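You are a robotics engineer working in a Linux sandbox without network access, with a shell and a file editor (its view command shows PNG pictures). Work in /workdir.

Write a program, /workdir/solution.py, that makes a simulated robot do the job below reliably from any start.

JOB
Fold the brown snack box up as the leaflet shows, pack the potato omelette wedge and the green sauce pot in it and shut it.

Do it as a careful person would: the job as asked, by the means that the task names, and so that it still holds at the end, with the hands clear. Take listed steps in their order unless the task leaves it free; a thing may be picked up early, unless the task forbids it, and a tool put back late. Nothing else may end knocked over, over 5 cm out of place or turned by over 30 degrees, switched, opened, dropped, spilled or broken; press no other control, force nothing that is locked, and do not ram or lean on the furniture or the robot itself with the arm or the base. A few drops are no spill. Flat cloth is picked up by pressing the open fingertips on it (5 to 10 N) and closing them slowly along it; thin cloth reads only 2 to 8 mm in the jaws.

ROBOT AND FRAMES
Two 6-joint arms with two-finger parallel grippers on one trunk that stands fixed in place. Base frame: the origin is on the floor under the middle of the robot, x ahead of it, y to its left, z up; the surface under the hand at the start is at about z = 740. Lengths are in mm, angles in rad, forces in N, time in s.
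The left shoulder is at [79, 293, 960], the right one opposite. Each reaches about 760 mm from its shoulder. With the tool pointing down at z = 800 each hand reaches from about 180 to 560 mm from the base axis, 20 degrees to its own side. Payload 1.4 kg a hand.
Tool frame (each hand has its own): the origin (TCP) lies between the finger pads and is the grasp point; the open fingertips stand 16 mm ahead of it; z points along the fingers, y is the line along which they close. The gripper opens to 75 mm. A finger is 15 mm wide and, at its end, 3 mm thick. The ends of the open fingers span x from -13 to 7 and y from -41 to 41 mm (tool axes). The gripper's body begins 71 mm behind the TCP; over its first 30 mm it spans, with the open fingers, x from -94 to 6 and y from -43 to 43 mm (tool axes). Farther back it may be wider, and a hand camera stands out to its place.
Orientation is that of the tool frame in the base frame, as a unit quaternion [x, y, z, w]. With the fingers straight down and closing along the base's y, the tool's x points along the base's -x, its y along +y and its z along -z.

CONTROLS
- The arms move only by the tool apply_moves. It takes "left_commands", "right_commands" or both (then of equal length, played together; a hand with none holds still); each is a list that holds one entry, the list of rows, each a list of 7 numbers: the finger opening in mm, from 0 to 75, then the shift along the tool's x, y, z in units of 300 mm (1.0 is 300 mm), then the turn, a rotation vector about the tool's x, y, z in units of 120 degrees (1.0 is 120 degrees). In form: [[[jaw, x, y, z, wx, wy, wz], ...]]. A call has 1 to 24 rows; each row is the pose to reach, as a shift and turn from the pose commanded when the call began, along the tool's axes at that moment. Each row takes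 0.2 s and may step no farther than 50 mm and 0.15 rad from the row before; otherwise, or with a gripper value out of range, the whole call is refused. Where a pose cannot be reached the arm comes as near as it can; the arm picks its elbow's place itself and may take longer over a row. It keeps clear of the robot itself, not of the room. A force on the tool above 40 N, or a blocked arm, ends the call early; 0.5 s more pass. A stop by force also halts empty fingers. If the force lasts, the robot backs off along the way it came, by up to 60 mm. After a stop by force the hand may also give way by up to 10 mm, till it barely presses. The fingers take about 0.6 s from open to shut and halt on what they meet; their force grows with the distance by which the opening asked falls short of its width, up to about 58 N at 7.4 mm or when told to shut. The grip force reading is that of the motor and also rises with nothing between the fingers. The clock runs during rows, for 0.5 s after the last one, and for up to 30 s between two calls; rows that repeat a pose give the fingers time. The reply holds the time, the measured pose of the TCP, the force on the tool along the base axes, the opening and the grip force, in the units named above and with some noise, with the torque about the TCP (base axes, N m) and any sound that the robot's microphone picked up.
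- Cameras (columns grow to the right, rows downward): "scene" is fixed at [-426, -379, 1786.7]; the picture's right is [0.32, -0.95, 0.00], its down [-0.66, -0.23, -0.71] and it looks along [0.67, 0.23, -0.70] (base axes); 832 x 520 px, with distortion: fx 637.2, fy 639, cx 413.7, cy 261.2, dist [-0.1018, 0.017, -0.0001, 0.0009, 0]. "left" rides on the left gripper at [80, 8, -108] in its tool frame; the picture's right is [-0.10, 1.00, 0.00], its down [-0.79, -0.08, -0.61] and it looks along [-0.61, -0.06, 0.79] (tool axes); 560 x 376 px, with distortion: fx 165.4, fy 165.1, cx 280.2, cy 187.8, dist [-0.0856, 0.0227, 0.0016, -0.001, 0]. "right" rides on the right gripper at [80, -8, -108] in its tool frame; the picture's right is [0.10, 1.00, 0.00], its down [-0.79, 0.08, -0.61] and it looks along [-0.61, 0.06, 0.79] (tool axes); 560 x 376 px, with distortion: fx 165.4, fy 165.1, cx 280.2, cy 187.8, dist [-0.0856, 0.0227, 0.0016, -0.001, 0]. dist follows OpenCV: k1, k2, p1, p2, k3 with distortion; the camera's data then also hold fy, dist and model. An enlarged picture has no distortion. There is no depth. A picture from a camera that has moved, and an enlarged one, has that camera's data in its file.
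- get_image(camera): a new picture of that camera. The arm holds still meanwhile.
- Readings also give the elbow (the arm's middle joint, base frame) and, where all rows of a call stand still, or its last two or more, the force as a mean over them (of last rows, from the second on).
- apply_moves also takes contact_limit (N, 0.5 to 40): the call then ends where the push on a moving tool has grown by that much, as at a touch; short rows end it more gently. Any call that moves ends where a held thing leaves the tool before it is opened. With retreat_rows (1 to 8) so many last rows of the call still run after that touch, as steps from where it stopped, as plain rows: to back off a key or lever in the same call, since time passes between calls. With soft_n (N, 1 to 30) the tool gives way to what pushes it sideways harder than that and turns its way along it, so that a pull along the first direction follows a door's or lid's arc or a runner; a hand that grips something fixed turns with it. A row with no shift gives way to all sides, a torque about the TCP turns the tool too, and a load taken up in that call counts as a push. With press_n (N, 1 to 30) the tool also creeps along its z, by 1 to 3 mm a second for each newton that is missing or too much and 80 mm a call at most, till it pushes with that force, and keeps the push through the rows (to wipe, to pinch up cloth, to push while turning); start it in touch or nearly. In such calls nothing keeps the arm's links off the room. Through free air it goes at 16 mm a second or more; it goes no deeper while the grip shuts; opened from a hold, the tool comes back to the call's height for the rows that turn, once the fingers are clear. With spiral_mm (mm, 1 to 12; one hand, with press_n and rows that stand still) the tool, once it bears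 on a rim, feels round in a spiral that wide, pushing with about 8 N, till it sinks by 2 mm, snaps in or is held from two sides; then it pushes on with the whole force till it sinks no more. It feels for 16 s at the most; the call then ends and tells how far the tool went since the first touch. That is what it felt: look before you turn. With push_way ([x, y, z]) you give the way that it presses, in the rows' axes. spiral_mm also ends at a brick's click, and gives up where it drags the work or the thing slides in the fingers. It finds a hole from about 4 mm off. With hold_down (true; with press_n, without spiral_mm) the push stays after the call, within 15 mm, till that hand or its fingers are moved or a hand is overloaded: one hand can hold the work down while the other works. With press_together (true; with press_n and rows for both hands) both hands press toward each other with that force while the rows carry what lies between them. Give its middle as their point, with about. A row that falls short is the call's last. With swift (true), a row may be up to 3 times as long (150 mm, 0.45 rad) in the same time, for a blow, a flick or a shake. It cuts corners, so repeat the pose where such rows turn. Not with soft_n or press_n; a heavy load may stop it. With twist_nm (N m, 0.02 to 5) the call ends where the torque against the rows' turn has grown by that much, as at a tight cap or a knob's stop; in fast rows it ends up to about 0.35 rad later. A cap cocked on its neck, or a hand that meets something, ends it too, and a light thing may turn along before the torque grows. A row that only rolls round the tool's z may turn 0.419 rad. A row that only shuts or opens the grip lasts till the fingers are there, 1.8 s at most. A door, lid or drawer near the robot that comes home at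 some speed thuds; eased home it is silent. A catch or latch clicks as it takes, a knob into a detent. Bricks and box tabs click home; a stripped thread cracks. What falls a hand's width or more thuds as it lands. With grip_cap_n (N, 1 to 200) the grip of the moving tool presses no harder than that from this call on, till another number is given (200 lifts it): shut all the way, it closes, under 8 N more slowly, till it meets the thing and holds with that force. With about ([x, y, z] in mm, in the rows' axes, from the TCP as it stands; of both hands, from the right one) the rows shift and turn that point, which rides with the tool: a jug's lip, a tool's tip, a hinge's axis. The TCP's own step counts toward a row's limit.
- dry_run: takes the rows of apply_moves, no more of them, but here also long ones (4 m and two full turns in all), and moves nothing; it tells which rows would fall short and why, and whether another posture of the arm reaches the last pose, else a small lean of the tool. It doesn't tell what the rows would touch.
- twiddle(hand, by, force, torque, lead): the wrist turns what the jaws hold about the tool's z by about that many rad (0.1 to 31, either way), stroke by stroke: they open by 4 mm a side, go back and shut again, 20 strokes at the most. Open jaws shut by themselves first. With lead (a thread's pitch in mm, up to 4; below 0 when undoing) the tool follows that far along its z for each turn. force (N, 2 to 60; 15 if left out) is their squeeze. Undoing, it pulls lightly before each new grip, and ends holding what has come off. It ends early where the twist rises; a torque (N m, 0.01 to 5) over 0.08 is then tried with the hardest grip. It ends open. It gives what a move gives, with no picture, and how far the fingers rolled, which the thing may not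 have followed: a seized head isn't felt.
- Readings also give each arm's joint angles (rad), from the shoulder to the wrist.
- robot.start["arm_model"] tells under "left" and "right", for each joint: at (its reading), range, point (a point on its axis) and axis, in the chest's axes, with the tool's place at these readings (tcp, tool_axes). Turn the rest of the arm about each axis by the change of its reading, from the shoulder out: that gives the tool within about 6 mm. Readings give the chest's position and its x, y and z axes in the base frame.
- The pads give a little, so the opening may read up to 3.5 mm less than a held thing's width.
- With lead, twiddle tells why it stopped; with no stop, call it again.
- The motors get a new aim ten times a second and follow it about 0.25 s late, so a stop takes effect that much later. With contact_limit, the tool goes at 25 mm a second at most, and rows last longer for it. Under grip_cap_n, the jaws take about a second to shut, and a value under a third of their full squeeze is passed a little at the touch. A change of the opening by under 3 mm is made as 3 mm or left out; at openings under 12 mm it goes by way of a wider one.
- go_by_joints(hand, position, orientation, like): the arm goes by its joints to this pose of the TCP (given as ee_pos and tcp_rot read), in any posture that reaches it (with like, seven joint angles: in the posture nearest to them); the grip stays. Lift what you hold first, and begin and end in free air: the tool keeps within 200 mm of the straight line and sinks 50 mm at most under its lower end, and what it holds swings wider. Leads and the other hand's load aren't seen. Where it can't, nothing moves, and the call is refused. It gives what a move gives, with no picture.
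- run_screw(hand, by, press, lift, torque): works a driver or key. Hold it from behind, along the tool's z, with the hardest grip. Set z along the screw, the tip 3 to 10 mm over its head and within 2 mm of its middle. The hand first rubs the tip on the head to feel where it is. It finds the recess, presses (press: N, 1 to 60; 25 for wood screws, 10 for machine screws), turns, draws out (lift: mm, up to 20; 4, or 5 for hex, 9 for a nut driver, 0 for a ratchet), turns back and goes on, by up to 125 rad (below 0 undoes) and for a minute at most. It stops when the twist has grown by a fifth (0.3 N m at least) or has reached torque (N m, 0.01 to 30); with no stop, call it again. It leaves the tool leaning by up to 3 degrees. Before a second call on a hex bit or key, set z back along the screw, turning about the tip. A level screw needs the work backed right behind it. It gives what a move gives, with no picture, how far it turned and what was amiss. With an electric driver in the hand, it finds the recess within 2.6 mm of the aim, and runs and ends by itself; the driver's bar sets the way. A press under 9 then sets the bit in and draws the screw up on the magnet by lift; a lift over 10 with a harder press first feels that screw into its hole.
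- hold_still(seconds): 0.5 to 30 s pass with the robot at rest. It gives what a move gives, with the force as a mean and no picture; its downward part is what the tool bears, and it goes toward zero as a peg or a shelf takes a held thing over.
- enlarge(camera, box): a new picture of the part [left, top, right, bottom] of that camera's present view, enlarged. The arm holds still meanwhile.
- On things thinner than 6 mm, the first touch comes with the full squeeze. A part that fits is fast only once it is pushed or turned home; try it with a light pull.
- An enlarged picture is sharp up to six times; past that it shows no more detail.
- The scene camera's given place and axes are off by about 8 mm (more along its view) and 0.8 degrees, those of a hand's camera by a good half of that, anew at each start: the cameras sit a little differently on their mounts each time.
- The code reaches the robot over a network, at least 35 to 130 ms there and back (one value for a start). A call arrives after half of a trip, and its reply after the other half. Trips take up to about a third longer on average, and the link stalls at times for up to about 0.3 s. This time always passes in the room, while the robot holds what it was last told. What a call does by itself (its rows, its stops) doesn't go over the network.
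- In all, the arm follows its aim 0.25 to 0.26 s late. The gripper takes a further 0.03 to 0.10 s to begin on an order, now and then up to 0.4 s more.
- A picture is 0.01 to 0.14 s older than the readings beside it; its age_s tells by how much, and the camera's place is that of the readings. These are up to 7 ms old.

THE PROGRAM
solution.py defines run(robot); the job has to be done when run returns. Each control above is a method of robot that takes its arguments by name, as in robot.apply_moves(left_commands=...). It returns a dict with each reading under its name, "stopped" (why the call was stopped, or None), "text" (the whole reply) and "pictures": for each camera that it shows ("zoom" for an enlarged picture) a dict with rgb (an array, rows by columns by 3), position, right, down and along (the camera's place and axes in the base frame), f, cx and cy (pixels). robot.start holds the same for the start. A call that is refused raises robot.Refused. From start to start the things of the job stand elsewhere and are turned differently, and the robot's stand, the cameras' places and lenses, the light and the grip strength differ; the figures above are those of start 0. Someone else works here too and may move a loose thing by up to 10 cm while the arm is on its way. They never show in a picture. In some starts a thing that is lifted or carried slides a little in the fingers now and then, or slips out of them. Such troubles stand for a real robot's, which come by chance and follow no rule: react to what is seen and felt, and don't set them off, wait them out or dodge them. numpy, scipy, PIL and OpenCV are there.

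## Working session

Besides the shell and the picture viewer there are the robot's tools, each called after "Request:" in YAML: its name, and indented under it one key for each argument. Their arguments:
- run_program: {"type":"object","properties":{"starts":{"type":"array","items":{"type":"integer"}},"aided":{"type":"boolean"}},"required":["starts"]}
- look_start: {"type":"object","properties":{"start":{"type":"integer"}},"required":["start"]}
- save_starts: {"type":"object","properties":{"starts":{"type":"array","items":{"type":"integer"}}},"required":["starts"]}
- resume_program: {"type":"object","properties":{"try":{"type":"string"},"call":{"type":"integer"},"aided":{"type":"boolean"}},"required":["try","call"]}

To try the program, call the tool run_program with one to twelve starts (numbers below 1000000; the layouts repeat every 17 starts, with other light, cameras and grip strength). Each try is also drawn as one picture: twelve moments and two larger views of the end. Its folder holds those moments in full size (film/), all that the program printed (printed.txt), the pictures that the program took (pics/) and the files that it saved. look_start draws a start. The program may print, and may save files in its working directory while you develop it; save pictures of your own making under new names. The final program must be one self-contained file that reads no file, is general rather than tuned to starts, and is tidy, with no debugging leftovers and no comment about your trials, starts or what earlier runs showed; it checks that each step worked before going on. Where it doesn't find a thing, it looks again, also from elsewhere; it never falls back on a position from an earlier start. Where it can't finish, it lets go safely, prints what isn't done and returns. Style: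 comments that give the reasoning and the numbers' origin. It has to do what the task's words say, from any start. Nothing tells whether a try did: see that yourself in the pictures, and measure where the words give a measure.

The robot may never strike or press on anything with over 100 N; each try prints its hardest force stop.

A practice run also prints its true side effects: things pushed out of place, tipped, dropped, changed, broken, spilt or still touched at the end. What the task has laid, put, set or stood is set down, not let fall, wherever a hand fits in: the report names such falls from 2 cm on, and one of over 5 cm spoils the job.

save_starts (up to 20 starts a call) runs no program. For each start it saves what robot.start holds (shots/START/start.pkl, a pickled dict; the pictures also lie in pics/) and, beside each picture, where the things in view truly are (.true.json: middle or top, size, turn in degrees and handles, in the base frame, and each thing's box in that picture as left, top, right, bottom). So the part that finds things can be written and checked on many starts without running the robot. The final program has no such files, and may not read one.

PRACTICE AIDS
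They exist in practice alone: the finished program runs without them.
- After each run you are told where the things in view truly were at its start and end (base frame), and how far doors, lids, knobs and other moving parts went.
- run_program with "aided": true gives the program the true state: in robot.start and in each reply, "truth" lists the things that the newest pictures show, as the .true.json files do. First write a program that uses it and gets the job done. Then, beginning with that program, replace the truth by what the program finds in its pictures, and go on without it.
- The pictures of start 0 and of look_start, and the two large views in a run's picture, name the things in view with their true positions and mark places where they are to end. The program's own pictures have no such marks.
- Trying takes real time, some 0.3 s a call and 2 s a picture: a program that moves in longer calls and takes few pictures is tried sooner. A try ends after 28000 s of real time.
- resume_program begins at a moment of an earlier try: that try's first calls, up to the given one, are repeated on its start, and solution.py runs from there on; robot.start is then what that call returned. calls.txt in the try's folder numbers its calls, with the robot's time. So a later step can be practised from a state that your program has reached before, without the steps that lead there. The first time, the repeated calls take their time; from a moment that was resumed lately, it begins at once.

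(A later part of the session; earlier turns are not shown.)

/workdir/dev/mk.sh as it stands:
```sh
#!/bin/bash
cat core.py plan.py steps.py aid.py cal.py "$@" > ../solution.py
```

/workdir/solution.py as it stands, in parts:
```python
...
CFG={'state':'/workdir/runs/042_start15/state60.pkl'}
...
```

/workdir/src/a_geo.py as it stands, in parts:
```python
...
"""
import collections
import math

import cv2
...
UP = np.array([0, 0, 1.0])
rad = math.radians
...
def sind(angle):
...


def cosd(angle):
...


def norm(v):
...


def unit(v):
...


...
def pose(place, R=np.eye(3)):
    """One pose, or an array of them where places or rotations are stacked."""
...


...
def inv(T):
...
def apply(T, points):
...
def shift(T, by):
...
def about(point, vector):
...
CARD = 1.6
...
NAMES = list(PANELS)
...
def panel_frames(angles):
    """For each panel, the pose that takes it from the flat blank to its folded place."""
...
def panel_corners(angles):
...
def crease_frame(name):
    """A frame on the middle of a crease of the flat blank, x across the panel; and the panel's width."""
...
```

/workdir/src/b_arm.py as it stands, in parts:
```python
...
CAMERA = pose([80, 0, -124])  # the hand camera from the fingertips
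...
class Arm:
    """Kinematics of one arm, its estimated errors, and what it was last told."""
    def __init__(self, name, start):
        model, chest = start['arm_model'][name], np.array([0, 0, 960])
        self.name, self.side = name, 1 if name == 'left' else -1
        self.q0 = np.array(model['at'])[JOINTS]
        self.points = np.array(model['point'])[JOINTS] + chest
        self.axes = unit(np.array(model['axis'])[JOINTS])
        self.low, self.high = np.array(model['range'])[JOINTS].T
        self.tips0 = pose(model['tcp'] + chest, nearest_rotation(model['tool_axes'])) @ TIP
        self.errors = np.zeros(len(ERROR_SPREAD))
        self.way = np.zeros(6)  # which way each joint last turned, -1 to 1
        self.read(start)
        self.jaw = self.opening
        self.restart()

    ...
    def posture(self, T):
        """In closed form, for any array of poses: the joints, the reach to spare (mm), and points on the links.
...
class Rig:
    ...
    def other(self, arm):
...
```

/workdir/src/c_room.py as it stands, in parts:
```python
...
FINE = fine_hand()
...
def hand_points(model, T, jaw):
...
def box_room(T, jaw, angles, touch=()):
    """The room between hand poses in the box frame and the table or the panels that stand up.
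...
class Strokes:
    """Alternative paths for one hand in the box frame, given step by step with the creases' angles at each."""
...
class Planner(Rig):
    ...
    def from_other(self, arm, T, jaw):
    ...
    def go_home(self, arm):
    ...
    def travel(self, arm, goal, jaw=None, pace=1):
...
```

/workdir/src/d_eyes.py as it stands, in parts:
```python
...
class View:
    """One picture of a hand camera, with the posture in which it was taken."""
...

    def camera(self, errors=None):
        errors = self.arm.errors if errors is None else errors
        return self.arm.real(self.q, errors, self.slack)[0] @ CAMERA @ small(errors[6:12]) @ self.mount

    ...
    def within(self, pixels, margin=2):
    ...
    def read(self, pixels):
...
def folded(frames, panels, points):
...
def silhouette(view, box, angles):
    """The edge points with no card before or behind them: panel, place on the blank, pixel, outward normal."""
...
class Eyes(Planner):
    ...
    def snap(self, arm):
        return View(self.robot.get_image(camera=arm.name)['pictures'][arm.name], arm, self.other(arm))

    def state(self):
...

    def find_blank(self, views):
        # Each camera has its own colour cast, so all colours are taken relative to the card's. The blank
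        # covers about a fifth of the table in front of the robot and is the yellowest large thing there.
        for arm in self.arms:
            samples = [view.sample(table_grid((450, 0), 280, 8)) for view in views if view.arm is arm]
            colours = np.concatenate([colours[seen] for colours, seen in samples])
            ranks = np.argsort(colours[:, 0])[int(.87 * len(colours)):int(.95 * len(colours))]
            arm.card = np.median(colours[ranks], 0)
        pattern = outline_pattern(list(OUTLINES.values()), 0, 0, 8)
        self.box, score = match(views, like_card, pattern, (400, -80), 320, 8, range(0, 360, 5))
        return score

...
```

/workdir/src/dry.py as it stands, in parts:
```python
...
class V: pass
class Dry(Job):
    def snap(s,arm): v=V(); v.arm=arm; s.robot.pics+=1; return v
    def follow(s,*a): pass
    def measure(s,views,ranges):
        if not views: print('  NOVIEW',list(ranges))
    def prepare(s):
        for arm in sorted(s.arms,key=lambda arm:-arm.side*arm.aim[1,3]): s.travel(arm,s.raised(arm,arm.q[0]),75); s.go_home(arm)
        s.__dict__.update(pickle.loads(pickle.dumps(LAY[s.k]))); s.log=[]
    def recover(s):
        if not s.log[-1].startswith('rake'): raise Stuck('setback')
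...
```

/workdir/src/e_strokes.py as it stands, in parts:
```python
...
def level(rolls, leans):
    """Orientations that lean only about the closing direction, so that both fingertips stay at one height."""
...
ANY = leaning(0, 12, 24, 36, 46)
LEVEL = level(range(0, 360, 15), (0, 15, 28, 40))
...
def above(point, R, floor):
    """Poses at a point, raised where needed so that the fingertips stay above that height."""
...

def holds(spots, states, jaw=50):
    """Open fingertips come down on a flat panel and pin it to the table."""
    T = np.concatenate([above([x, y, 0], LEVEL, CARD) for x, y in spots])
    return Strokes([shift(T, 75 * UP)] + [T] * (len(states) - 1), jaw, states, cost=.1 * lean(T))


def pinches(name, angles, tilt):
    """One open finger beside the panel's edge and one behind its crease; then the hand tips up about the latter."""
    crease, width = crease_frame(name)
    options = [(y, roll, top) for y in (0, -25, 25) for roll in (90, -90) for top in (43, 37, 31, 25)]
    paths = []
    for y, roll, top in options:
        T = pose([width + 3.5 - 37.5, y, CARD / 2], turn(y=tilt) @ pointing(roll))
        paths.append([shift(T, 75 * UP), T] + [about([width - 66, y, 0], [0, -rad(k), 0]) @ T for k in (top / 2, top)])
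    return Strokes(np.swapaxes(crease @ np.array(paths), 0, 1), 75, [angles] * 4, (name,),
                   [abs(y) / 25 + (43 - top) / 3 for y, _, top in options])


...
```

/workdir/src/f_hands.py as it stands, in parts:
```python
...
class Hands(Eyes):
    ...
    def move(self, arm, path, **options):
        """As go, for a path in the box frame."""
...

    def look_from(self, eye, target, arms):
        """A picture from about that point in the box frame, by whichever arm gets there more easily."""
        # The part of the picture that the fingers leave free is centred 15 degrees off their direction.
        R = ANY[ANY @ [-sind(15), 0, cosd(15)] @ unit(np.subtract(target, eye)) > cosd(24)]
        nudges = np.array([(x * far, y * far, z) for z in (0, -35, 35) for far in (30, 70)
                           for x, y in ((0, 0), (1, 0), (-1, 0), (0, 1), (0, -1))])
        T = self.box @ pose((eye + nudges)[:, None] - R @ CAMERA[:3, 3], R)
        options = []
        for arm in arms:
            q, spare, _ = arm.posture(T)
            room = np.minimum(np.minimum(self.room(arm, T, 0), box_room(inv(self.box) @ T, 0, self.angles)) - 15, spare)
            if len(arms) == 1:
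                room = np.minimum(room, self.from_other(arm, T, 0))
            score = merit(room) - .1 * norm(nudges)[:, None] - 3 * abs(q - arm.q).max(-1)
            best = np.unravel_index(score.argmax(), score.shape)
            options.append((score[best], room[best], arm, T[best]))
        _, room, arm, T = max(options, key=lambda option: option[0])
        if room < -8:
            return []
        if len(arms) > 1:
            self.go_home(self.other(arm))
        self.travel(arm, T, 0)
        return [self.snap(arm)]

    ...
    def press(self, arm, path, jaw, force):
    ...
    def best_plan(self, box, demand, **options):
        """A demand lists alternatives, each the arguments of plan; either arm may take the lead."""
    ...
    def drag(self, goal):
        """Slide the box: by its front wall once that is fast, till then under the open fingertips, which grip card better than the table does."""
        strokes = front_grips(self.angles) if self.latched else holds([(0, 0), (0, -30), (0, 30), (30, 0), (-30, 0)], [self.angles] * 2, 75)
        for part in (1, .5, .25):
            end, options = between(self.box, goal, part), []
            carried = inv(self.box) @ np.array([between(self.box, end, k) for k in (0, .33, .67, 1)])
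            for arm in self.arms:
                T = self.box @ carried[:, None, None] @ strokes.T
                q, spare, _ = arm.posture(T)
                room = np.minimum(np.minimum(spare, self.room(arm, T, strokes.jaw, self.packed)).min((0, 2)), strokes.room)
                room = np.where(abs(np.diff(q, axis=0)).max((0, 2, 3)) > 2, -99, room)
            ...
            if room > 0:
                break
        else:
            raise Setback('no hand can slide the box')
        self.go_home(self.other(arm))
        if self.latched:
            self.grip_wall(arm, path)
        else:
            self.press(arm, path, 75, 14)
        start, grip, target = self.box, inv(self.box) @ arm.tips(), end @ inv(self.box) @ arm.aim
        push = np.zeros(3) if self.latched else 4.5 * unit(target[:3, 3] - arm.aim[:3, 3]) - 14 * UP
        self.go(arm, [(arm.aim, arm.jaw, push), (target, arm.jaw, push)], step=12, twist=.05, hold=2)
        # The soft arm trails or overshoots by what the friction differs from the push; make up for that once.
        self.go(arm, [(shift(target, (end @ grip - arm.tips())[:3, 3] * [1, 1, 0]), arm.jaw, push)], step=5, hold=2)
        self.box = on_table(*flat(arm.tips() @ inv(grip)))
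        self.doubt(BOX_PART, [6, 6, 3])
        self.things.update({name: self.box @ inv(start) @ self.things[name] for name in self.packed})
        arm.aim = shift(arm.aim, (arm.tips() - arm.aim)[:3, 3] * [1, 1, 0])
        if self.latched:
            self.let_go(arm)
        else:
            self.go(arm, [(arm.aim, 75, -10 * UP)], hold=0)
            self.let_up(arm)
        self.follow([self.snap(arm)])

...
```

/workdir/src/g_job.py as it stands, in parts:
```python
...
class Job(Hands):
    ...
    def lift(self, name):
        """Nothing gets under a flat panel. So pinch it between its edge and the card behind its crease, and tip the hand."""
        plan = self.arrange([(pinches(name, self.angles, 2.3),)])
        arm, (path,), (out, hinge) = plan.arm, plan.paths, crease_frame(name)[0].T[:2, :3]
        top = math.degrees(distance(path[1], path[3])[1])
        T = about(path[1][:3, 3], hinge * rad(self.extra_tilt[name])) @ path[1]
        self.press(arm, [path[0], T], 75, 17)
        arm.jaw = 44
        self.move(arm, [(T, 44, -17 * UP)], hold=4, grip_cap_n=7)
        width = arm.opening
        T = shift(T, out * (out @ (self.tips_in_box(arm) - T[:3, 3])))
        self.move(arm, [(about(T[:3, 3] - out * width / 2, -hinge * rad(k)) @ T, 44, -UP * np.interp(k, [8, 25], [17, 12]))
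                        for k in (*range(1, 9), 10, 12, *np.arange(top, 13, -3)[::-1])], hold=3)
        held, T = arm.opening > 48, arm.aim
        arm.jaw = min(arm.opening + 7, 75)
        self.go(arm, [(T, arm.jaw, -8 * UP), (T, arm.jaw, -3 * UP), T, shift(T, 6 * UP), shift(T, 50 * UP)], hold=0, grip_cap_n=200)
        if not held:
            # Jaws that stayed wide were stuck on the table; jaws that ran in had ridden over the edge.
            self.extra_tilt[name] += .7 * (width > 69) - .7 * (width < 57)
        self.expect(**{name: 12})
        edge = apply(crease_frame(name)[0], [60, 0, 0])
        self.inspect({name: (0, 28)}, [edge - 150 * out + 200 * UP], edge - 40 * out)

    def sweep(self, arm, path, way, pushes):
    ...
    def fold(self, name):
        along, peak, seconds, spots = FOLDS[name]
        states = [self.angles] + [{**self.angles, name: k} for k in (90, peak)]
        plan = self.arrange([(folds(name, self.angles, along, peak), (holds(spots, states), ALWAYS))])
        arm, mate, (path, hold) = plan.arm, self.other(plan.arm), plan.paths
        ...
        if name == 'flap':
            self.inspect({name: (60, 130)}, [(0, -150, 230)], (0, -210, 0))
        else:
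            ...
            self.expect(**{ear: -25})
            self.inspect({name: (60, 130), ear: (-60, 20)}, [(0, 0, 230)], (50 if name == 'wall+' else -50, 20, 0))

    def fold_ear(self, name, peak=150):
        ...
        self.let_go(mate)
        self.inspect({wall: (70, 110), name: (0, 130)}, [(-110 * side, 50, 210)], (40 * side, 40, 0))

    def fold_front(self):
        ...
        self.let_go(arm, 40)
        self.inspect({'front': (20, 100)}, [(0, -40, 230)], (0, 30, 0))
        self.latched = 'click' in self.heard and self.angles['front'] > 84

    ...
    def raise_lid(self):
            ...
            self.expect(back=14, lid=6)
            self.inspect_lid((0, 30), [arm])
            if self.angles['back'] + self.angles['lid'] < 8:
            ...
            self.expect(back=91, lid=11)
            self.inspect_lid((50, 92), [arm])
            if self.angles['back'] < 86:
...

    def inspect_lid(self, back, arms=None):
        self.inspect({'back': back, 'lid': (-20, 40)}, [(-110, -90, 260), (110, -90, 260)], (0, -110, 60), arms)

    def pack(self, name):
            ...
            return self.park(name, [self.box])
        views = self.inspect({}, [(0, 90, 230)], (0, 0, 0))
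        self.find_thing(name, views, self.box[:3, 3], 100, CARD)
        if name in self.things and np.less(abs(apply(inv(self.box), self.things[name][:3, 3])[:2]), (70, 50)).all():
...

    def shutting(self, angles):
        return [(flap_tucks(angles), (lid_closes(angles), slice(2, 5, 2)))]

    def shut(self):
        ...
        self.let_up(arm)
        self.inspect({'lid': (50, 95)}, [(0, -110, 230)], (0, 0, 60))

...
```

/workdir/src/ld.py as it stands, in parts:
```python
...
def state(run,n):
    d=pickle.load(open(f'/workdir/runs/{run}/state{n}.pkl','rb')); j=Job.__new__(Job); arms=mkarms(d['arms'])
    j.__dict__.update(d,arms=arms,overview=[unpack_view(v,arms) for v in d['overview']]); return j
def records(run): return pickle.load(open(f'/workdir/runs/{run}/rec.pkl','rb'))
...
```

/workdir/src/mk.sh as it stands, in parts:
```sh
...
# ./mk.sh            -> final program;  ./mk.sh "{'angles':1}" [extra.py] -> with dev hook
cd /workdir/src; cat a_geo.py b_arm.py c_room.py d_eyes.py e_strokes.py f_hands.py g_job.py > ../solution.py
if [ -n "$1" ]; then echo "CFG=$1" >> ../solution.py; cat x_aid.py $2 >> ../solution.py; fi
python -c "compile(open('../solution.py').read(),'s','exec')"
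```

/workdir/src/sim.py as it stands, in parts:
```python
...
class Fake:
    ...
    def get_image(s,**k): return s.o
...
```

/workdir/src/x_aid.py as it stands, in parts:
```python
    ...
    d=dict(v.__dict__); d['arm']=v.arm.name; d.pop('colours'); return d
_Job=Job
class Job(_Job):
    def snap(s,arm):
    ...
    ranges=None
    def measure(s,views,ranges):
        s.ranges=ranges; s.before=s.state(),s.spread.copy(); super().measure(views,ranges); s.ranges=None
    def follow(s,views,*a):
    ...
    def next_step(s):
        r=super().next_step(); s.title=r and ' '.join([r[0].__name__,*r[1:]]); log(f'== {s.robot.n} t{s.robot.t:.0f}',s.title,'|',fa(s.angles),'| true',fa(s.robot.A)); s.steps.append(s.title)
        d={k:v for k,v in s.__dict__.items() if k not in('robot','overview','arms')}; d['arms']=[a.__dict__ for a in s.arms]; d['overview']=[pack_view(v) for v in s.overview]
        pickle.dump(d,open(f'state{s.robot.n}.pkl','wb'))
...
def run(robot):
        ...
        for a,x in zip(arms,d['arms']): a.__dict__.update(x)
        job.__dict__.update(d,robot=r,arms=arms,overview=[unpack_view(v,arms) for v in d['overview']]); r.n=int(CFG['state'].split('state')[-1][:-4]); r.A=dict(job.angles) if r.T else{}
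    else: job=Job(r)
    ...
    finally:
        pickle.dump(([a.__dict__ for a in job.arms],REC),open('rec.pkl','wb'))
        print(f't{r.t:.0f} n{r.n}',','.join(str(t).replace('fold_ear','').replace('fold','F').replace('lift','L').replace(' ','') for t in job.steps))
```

View /tmp/a.png

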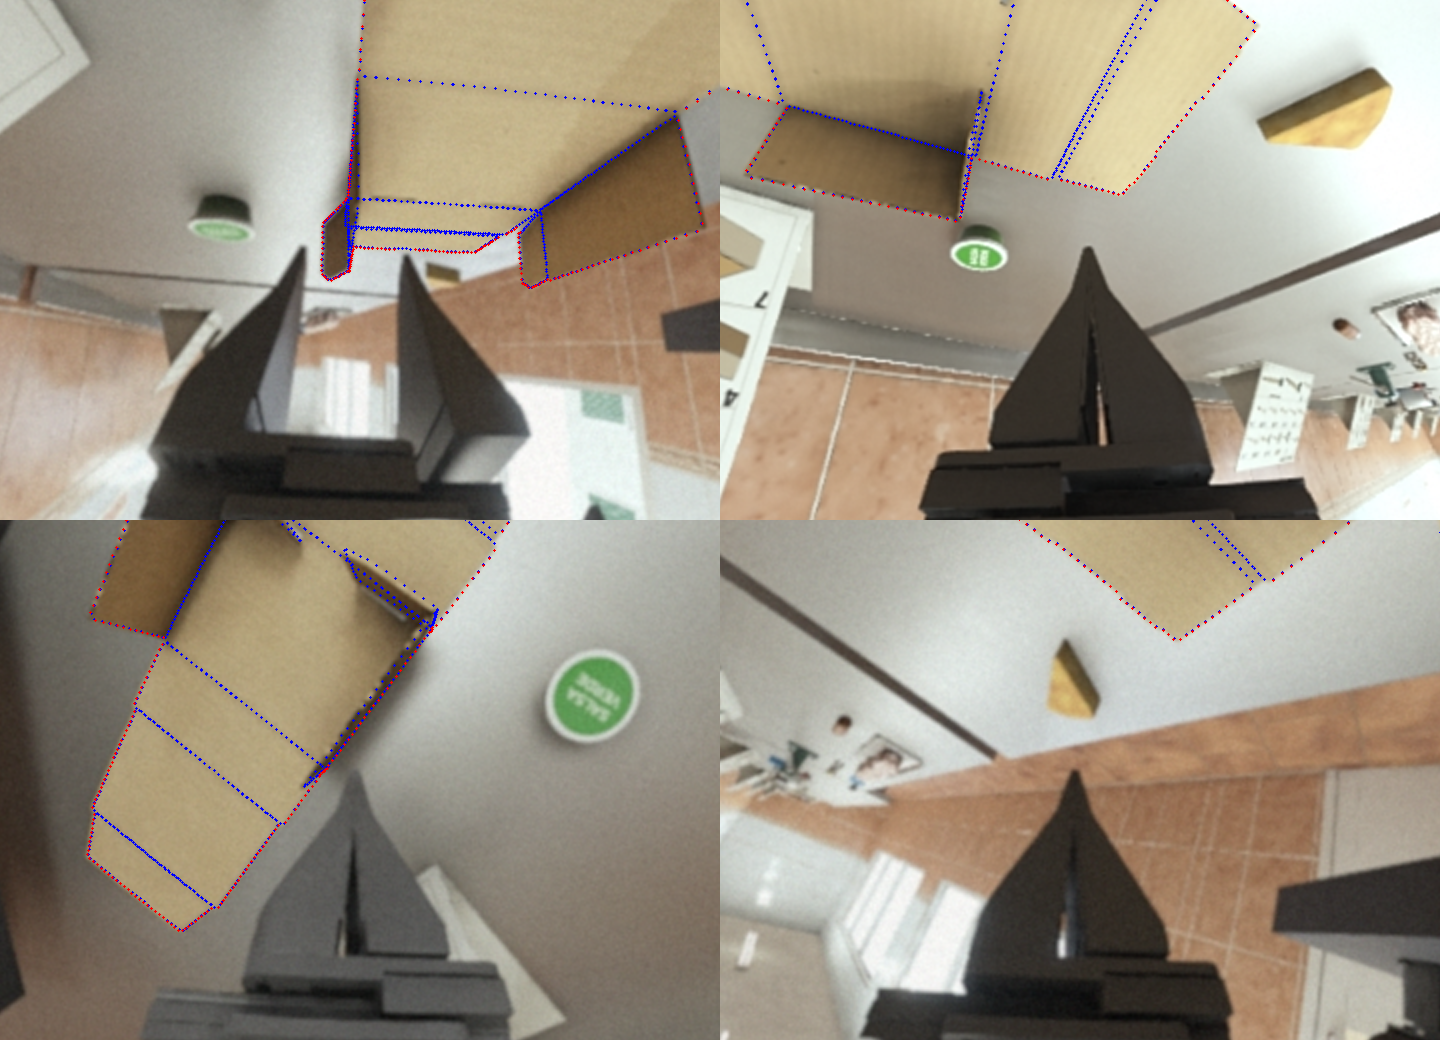

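```bash
cd /workdir/src; python - <<'E'
s=open('e_strokes.py').read()
s=s.replace('''def holds(spots, states, jaw=50):
    """Open fingertips come down on a flat panel and pin it to the table."""
    T = np.concatenate([above([x, y, 0], LEVEL, CARD) for x, y in spots])
''','''def holds(spots, states, jaw=50, R=LEVEL):
    """Open fingertips come down on a flat panel and pin it to the table."""
    T = np.concatenate([above([x, y, 0], R, CARD) for x, y in spots])
''')
s=s.replace('''def pinches(name''','''def slides(angles):
    """Upright fingers meet the card with their pads, which grip it better than the table does; leaning ones slip."""
    spots = [(x, y) for x in (0, -25, 25) for y in (0, -30, 30, -95, -150, -190, 95, 140)]
    return holds(spots, [angles] * 2, 60, level(range(0, 360, 15), [0]))


def pinches(name''')
open('e_strokes.py','w').write(s)
s=open('f_hands.py').read()
s=s.replace("""holds([(0, 0), (0, -30), (0, 30), (30, 0), (-30, 0)], [self.angles] * 2, 75)""","slides(self.angles)")
s=s.replace("""Slide the box: by its front wall once that is fast, till then under the open fingertips, which grip card better than the table does.""","Slide the box: by its front wall once that is fast, till then under the open fingertips.")
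s=s.replace("self.press(arm, path, 75, 14)","self.press(arm, path, 60, 14)").replace("[(arm.aim, 75, -10 * UP)]","[(arm.aim, 60, -10 * UP)]")
a=s.index("    def look_from("); b=s.index("    def measure(")
s=s[:a]+'''    def viewpoints(self, arm, target, count):
        """Reachable poses all round a point in the box frame that have it in the free part of the picture."""
        chance = np.random.default_rng(0)
        R = ANY[chance.integers(len(ANY), size=1500)]
        # The fingers hide the picture's lower middle, so the point may lie up to 50 degrees to either side of them.
        rays = unit(np.c_[chance.uniform([-.55, -1.2], [-.12, 1.2], (len(R), 2)), np.ones(len(R))])
        eyes = target - (R @ rays[..., None])[..., 0] * chance.uniform(190, 330, (len(R), 1))
        T = pose(eyes - R @ CAMERA[:3, 3], R)
        T = T[(T[:, 2, 3] > 40) & (arm.posture(self.box @ T)[1] > 15)]
        room = np.minimum(self.room(arm, self.box @ T, 0), box_room(T, 0, self.angles))
        return self.box @ T[room > 28][:count]

    def inspect(self, ranges, count=2, arm=None):
        """Measure the creases named in ranges, whose angles may be anywhere from low to high.

        The pictures are taken from where the outline tells most about them. Only the given arm moves, if any is.
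        """
        names, views, options = list(ranges), [], []
        target = np.mean([corners.mean(0) for name, corners in zip(NAMES, panel_corners(self.angles)) if name in ranges], 0)
        for seer in [arm] if arm else self.arms:
            T = self.viewpoints(seer, target, 50)
            for T in T[self.from_other(seer, T, 0) > 15] if arm else T:
                options.append((seer, T, self.telling(seer.view.moved(T), names)))
        known = np.eye(len(names)) / 8 ** 2
        while options and len(views) < count:
            seer, T, told = options.pop(np.argmax([
                np.linalg.slogdet(known + told)[1] / len(names) - .12 * abs(seer.posture(T)[0] - seer.q).max() for seer, T, told in options]))
            known = known + told
            if not arm:
                self.go_home(self.other(seer))
            self.travel(seer, T, 0)
            views.append(self.snap(seer))
            options = [option for option in options if norm((option[1] @ CAMERA - T @ CAMERA)[:3, 3]) > 90]
        self.measure(views, ranges)
        return views

'''+s[b:]
open('f_hands.py','w').write(s)

s=open('d_eyes.py').read()
s=s.replace('''    def camera(self, errors=None):''','''    def moved(self, T):
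        """The view that this camera would have with the shut fingertips at that pose."""
        view = copy.copy(self)
        view.q, view.slack = self.arm.posture(T)[0], 0
        view.spheres, view.radii = hand_points(FINE, T, 0), FINE[:, 3] + 6
        return view

    def camera(self, errors=None):''')
s=s.replace("""        return View(self.robot.get_image(camera=arm.name)['pictures'][arm.name], arm, self.other(arm))
""","""        arm.view = View(self.robot.get_image(camera=arm.name)['pictures'][arm.name], arm, self.other(arm))
        return arm.view
""")
s=s.replace('''    def find_blank(self''','''    def telling(self, view, names):
        """The information (per square degree) that the silhouette in a view would give on these creases."""
        panels, blank, pixels, normals = silhouette(view, self.box, self.angles)
        to_camera, moves = inv(view.camera()) @ self.box, np.zeros((len(panels), len(names)))
        for k, name in enumerate(names if len(panels) else ()):
            points = folded(panel_frames({**self.angles, name: self.angles[name] + 1}), panels, blank)
            moves[:, k] = ((view.pixels(apply(to_camera, points)) - pixels) * normals).sum(1)
        return moves[view.within(pixels, 20)].T @ moves[view.within(pixels, 20)]

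    def find_blank(self''')
open('d_eyes.py','w').write(s)
s=open('a_geo.py').read()
s=s.replace("import collections\n","import collections\nimport copy\n").replace("        self.way = np.zeros(6)","        self.view = self.card = None  # its camera's last picture, and the card's colour in that camera\n        self.way = np.zeros(6)")
open('a_geo.py','w').write(s)
s=open('b_arm.py').read()
s=s.replace("        self.way = np.zeros(6)","        self.view = self.card = None  # its camera's last picture, and the card's colour in that camera\n        self.way = np.zeros(6)")
open('b_arm.py','w').write(s)

s=open('g_job.py').read()
s=s.replace("""        edge = apply(crease_frame(name)[0], [60, 0, 0])
        self.inspect({name: (0, 28)}, [edge - 150 * out + 200 * UP], edge - 40 * out)
""","""        self.inspect({name: (0, 28)}, 1)
""")
s=s.replace("self.inspect({name: (60, 130)}, [(0, -150, 230)], (0, -210, 0))","self.inspect({name: (60, 130)}, 1)")
s=s.replace("ear: (-60, 20)}, [(0, 0, 230)], (50 if name == 'wall+' else -50, 20, 0))","ear: (-60, 20)})")
s=s.replace("name: (0, 130)}, [(-110 * side, 50, 210)], (40 * side, 40, 0))","name: (0, 130)})")
s=s.replace("self.inspect({'front': (20, 100)}, [(0, -40, 230)], (0, 30, 0))","self.inspect({'front': (20, 100)})")
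s=s.replace("self.inspect_lid((0, 30), [arm])","self.inspect_lid((0, 30), arm)").replace("self.inspect_lid((50, 92), [arm])","self.inspect_lid((50, 92), arm)")
s=s.replace("""    def inspect_lid(self, back, arms=None):
        self.inspect({'back': back, 'lid': (-20, 40)}, [(-110, -90, 260), (110, -90, 260)], (0, -110, 60), arms)""","""    def inspect_lid(self, back, arm=None):
        self.inspect({'back': back, 'lid': (-20, 40)}, 2, arm)""")
s=s.replace("""        views = self.inspect({}, [(0, 90, 230)], (0, 0, 0))
""","""        views = self.look_inside()
""")
s=s.replace("""    def shutting(self""","""    def look_inside(self):
        T = pose([0, 50, 230] - ANY @ CAMERA[:3, 3], ANY)[ANY @ [-sind(18), 0, cosd(18)] @ unit([0, -50, -230]) > cosd(16)]
        T = np.concatenate([shift(T, [x, 0, z]) for x in (0, -25, 25) for z in (0, 40)])
        plan = self.best_plan(self.box, [(Strokes([T], 0, [self.angles]),)], effort=1)
        self.go_home(self.other(plan.arm))
        self.travel(plan.arm, self.box @ plan.paths[0][0], 0)
        views = [self.snap(plan.arm)]
        self.follow(views)
        return views

    def shutting(self""")
s=s.replace("self.inspect({'lid': (50, 95)}, [(0, -110, 230)], (0, 0, 60))","self.inspect({'lid': (50, 95)})")
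s=s.replace("""        self.move(arm, [(about(T[:3, 3] - out * width / 2, -hinge * rad(k)) @ T, 44, -UP * np.interp(k, [8, 25], [17, 12]))
                        for k in (*range(1, 9), 10, 12, *np.arange(top, 13, -3)[::-1])], hold=3)
""","""        for tips, squeeze in ((range(1, 5), 7), ([4, 4, 4, 5, 6, 8, 10, *np.arange(top, 11, -3)[::-1]], 12)):
            self.move(arm, [(about(T[:3, 3] - out * width / 2, -hinge * rad(k)) @ T, 44, -20 * UP) for k in tips], grip_cap_n=squeeze)
""")
open('g_job.py','w').write(s)

s=open('x_aid.py').read()
s=s.replace("d['arms']=[a.__dict__ for a in s.arms]","d['arms']=[pack_arm(a) for a in s.arms]").replace("([a.__dict__ for a in job.arms],REC)","([pack_arm(a) for a in job.arms],REC)")
s=s.replace("_Job=Job\n","def pack_arm(a): return dict(a.__dict__,view=None)\n_Job=Job\n")
s=s.replace("r.n=int(CFG","[setattr(v.arm,'view',v) for v in job.overview]; r.n=int(CFG")
open('x_aid.py','w').write(s)
s=open('ld.py').read()
s=s.replace("d['overview']]); return j","d['overview']]); [setattr(v.arm,'view',v) for v in j.overview]; return j")
open('ld.py','w').write(s)
s=open('dry.py').read()
s=s.replace("    def snap(s,arm): v=V(); v.arm=arm; s.robot.pics+=1; return v","    def snap(s,arm): s.robot.pics+=1; return arm.view")
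s=s.replace("s.log=[]","s.log=[]\n        for a in s.arms: a.view=View(s.robot.start['pictures'][a.name],Arm(a.name,s.robot.start),a); a.view.arm=a")
s=s.replace("        if not views: print('  NOVIEW',list(ranges))","""        K=sum(s.telling(v,list(ranges)) for v in views)+np.eye(len(ranges))/64
        if VERB or np.diag(np.linalg.inv(K)).max()>1: print('  view',list(ranges),len(views),np.sqrt(np.diag(np.linalg.inv(K))).round(2).tolist())""").replace("return arm.view","return arm.view.moved(arm.aim)").replace("VERB=0","VERB=int(__import__('os').environ.get('V',0))")
open('dry.py','w').write(s)
E
export OMP_NUM_THREADS=1 OPENBLAS_NUM_THREADS=1; (V=1 timeout 550 python dry.py 15 > /tmp/d1.txt 2>&1 &  timeout 550 python dry.py 2 12 > /tmp/d2.txt 2>&1; wait); cat /tmp/d1.txt /tmp/d2.txt
```

```text
  view ['wall+'] 1 [0.21]
  view ['wall+', 'ear+'] 2 [0.1, 0.14]
  view ['wall-'] 1 [0.2]
  view ['wall-', 'ear-'] 2 [0.1, 0.19]
  view ['wall+', 'ear+'] 2 [0.12, 0.44]
  view ['wall-', 'ear-'] 2 [0.2, 0.61]
  view ['inner'] 1 [0.16]
  view ['front'] 2 [0.06]
  view ['flap'] 1 [0.24]
  view ['flap'] 1 [0.1]
  view ['back', 'lid'] 2 [0.16, 0.21]
  view ['back', 'lid'] 2 [0.19, 0.31]
  view ['back', 'lid'] 2 [0.08, 0.13]
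  view ['lid', 'flap'] 1 [0.27, 3.37]
  view ['lid'] 2 [1.87]
15 OK [386. -56. -26.] calls 237 pics 64 sim 680 cpu 28 
    liftl+:R15 foldl+:R16 liftl-:R15 D[395,-62,-32] foldl-:L23 earr+:L19 D[394,-63,-20] earr-:L17 lifter:L10 D[319,-63,-32] front:L4 D[394,-63,-20] liftap:R15 foldap:R17 D[444,-123,-32] raise_lid:L2(10s) pot:R44 wedge:L28 shut:L11
  view ['lid', 'flap'] 1 [0.26, 3.17]
2 OK [ 467. -155.    8.] calls 289 pics 78 sim 795 cpu 34 
    pot:L0 Pp[448,244] D[444,-153,-8] liftl+:R15 D[469,-63,-32] foldl+:R21 D[469,-123,-44] liftl-:R8 D[494,-93,-44] foldl-:L14 D[444,-63,-8] earr+:L17 wedge:L28 Pw[580,232] D[494,-63,-8] earr-:L17 D[444,-3,-8] lifter:L10 D[444,-123,4] front:L11 liftap:R15 foldap:R6 D[469,-123,-32] raise_lid:L1(12s) pot:L28 wedge:L44 shut:L10
  view ['wall-', 'ear-'] 2 [0.1, 1.09]
  view ['lid', 'flap'] 1 [0.26, 8.0]
12 OK [ 258. -148.  -79.] calls 259 pics 72 sim 715 cpu 28 
    pot:L0 Pp[520,232] D[369,-33,-32] liftl+:R15 foldl+:R14 liftl-:R15 wedge:L44 Pw[628,172] D[419,-63,-32] foldl-:L20 earr+:L12 earr-:L17 D[394,-63,-20] lifter:L10 D[319,-63,-32] front:L8 D[394,-63,-20] liftap:R15 foldap:R17 D[469,-33,-56] raise_lid:L2(9s) pot:L15 wedge:L44 shut:L7
```

```bash
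cd /workdir; wc -l src/*.py; cat src/mk.sh; ls runs | tail -5
```

```text
   193 src/a_geo.py
   219 src/b_arm.py
   242 src/c_room.py
   382 src/d_eyes.py
    14 src/data40.py
    50 src/dry.py
   256 src/e_strokes.py
   339 src/f_hands.py
   324 src/g_job.py
    25 src/ld.py
     7 src/show40.py
    26 src/sim.py
    10 src/t.py
    15 src/t2.py
    77 src/x_aid.py
    31 src/x_data.py
    21 src/x_pinch.py
  2231 total
#!/bin/bash
# ./mk.sh            -> final program;  ./mk.sh "{'angles':1}" [extra.py] -> with dev hook
cd /workdir/src; cat a_geo.py b_arm.py c_room.py d_eyes.py e_strokes.py f_hands.py g_job.py > ../solution.py
if [ -n "$1" ]; then echo "CFG=$1" >> ../solution.py; cat x_aid.py $2 >> ../solution.py; fi
python -c "compile(open('../solution.py').read(),'s','exec')"
041_start15
041_start3
041_start7
042_start15
043_start15
```

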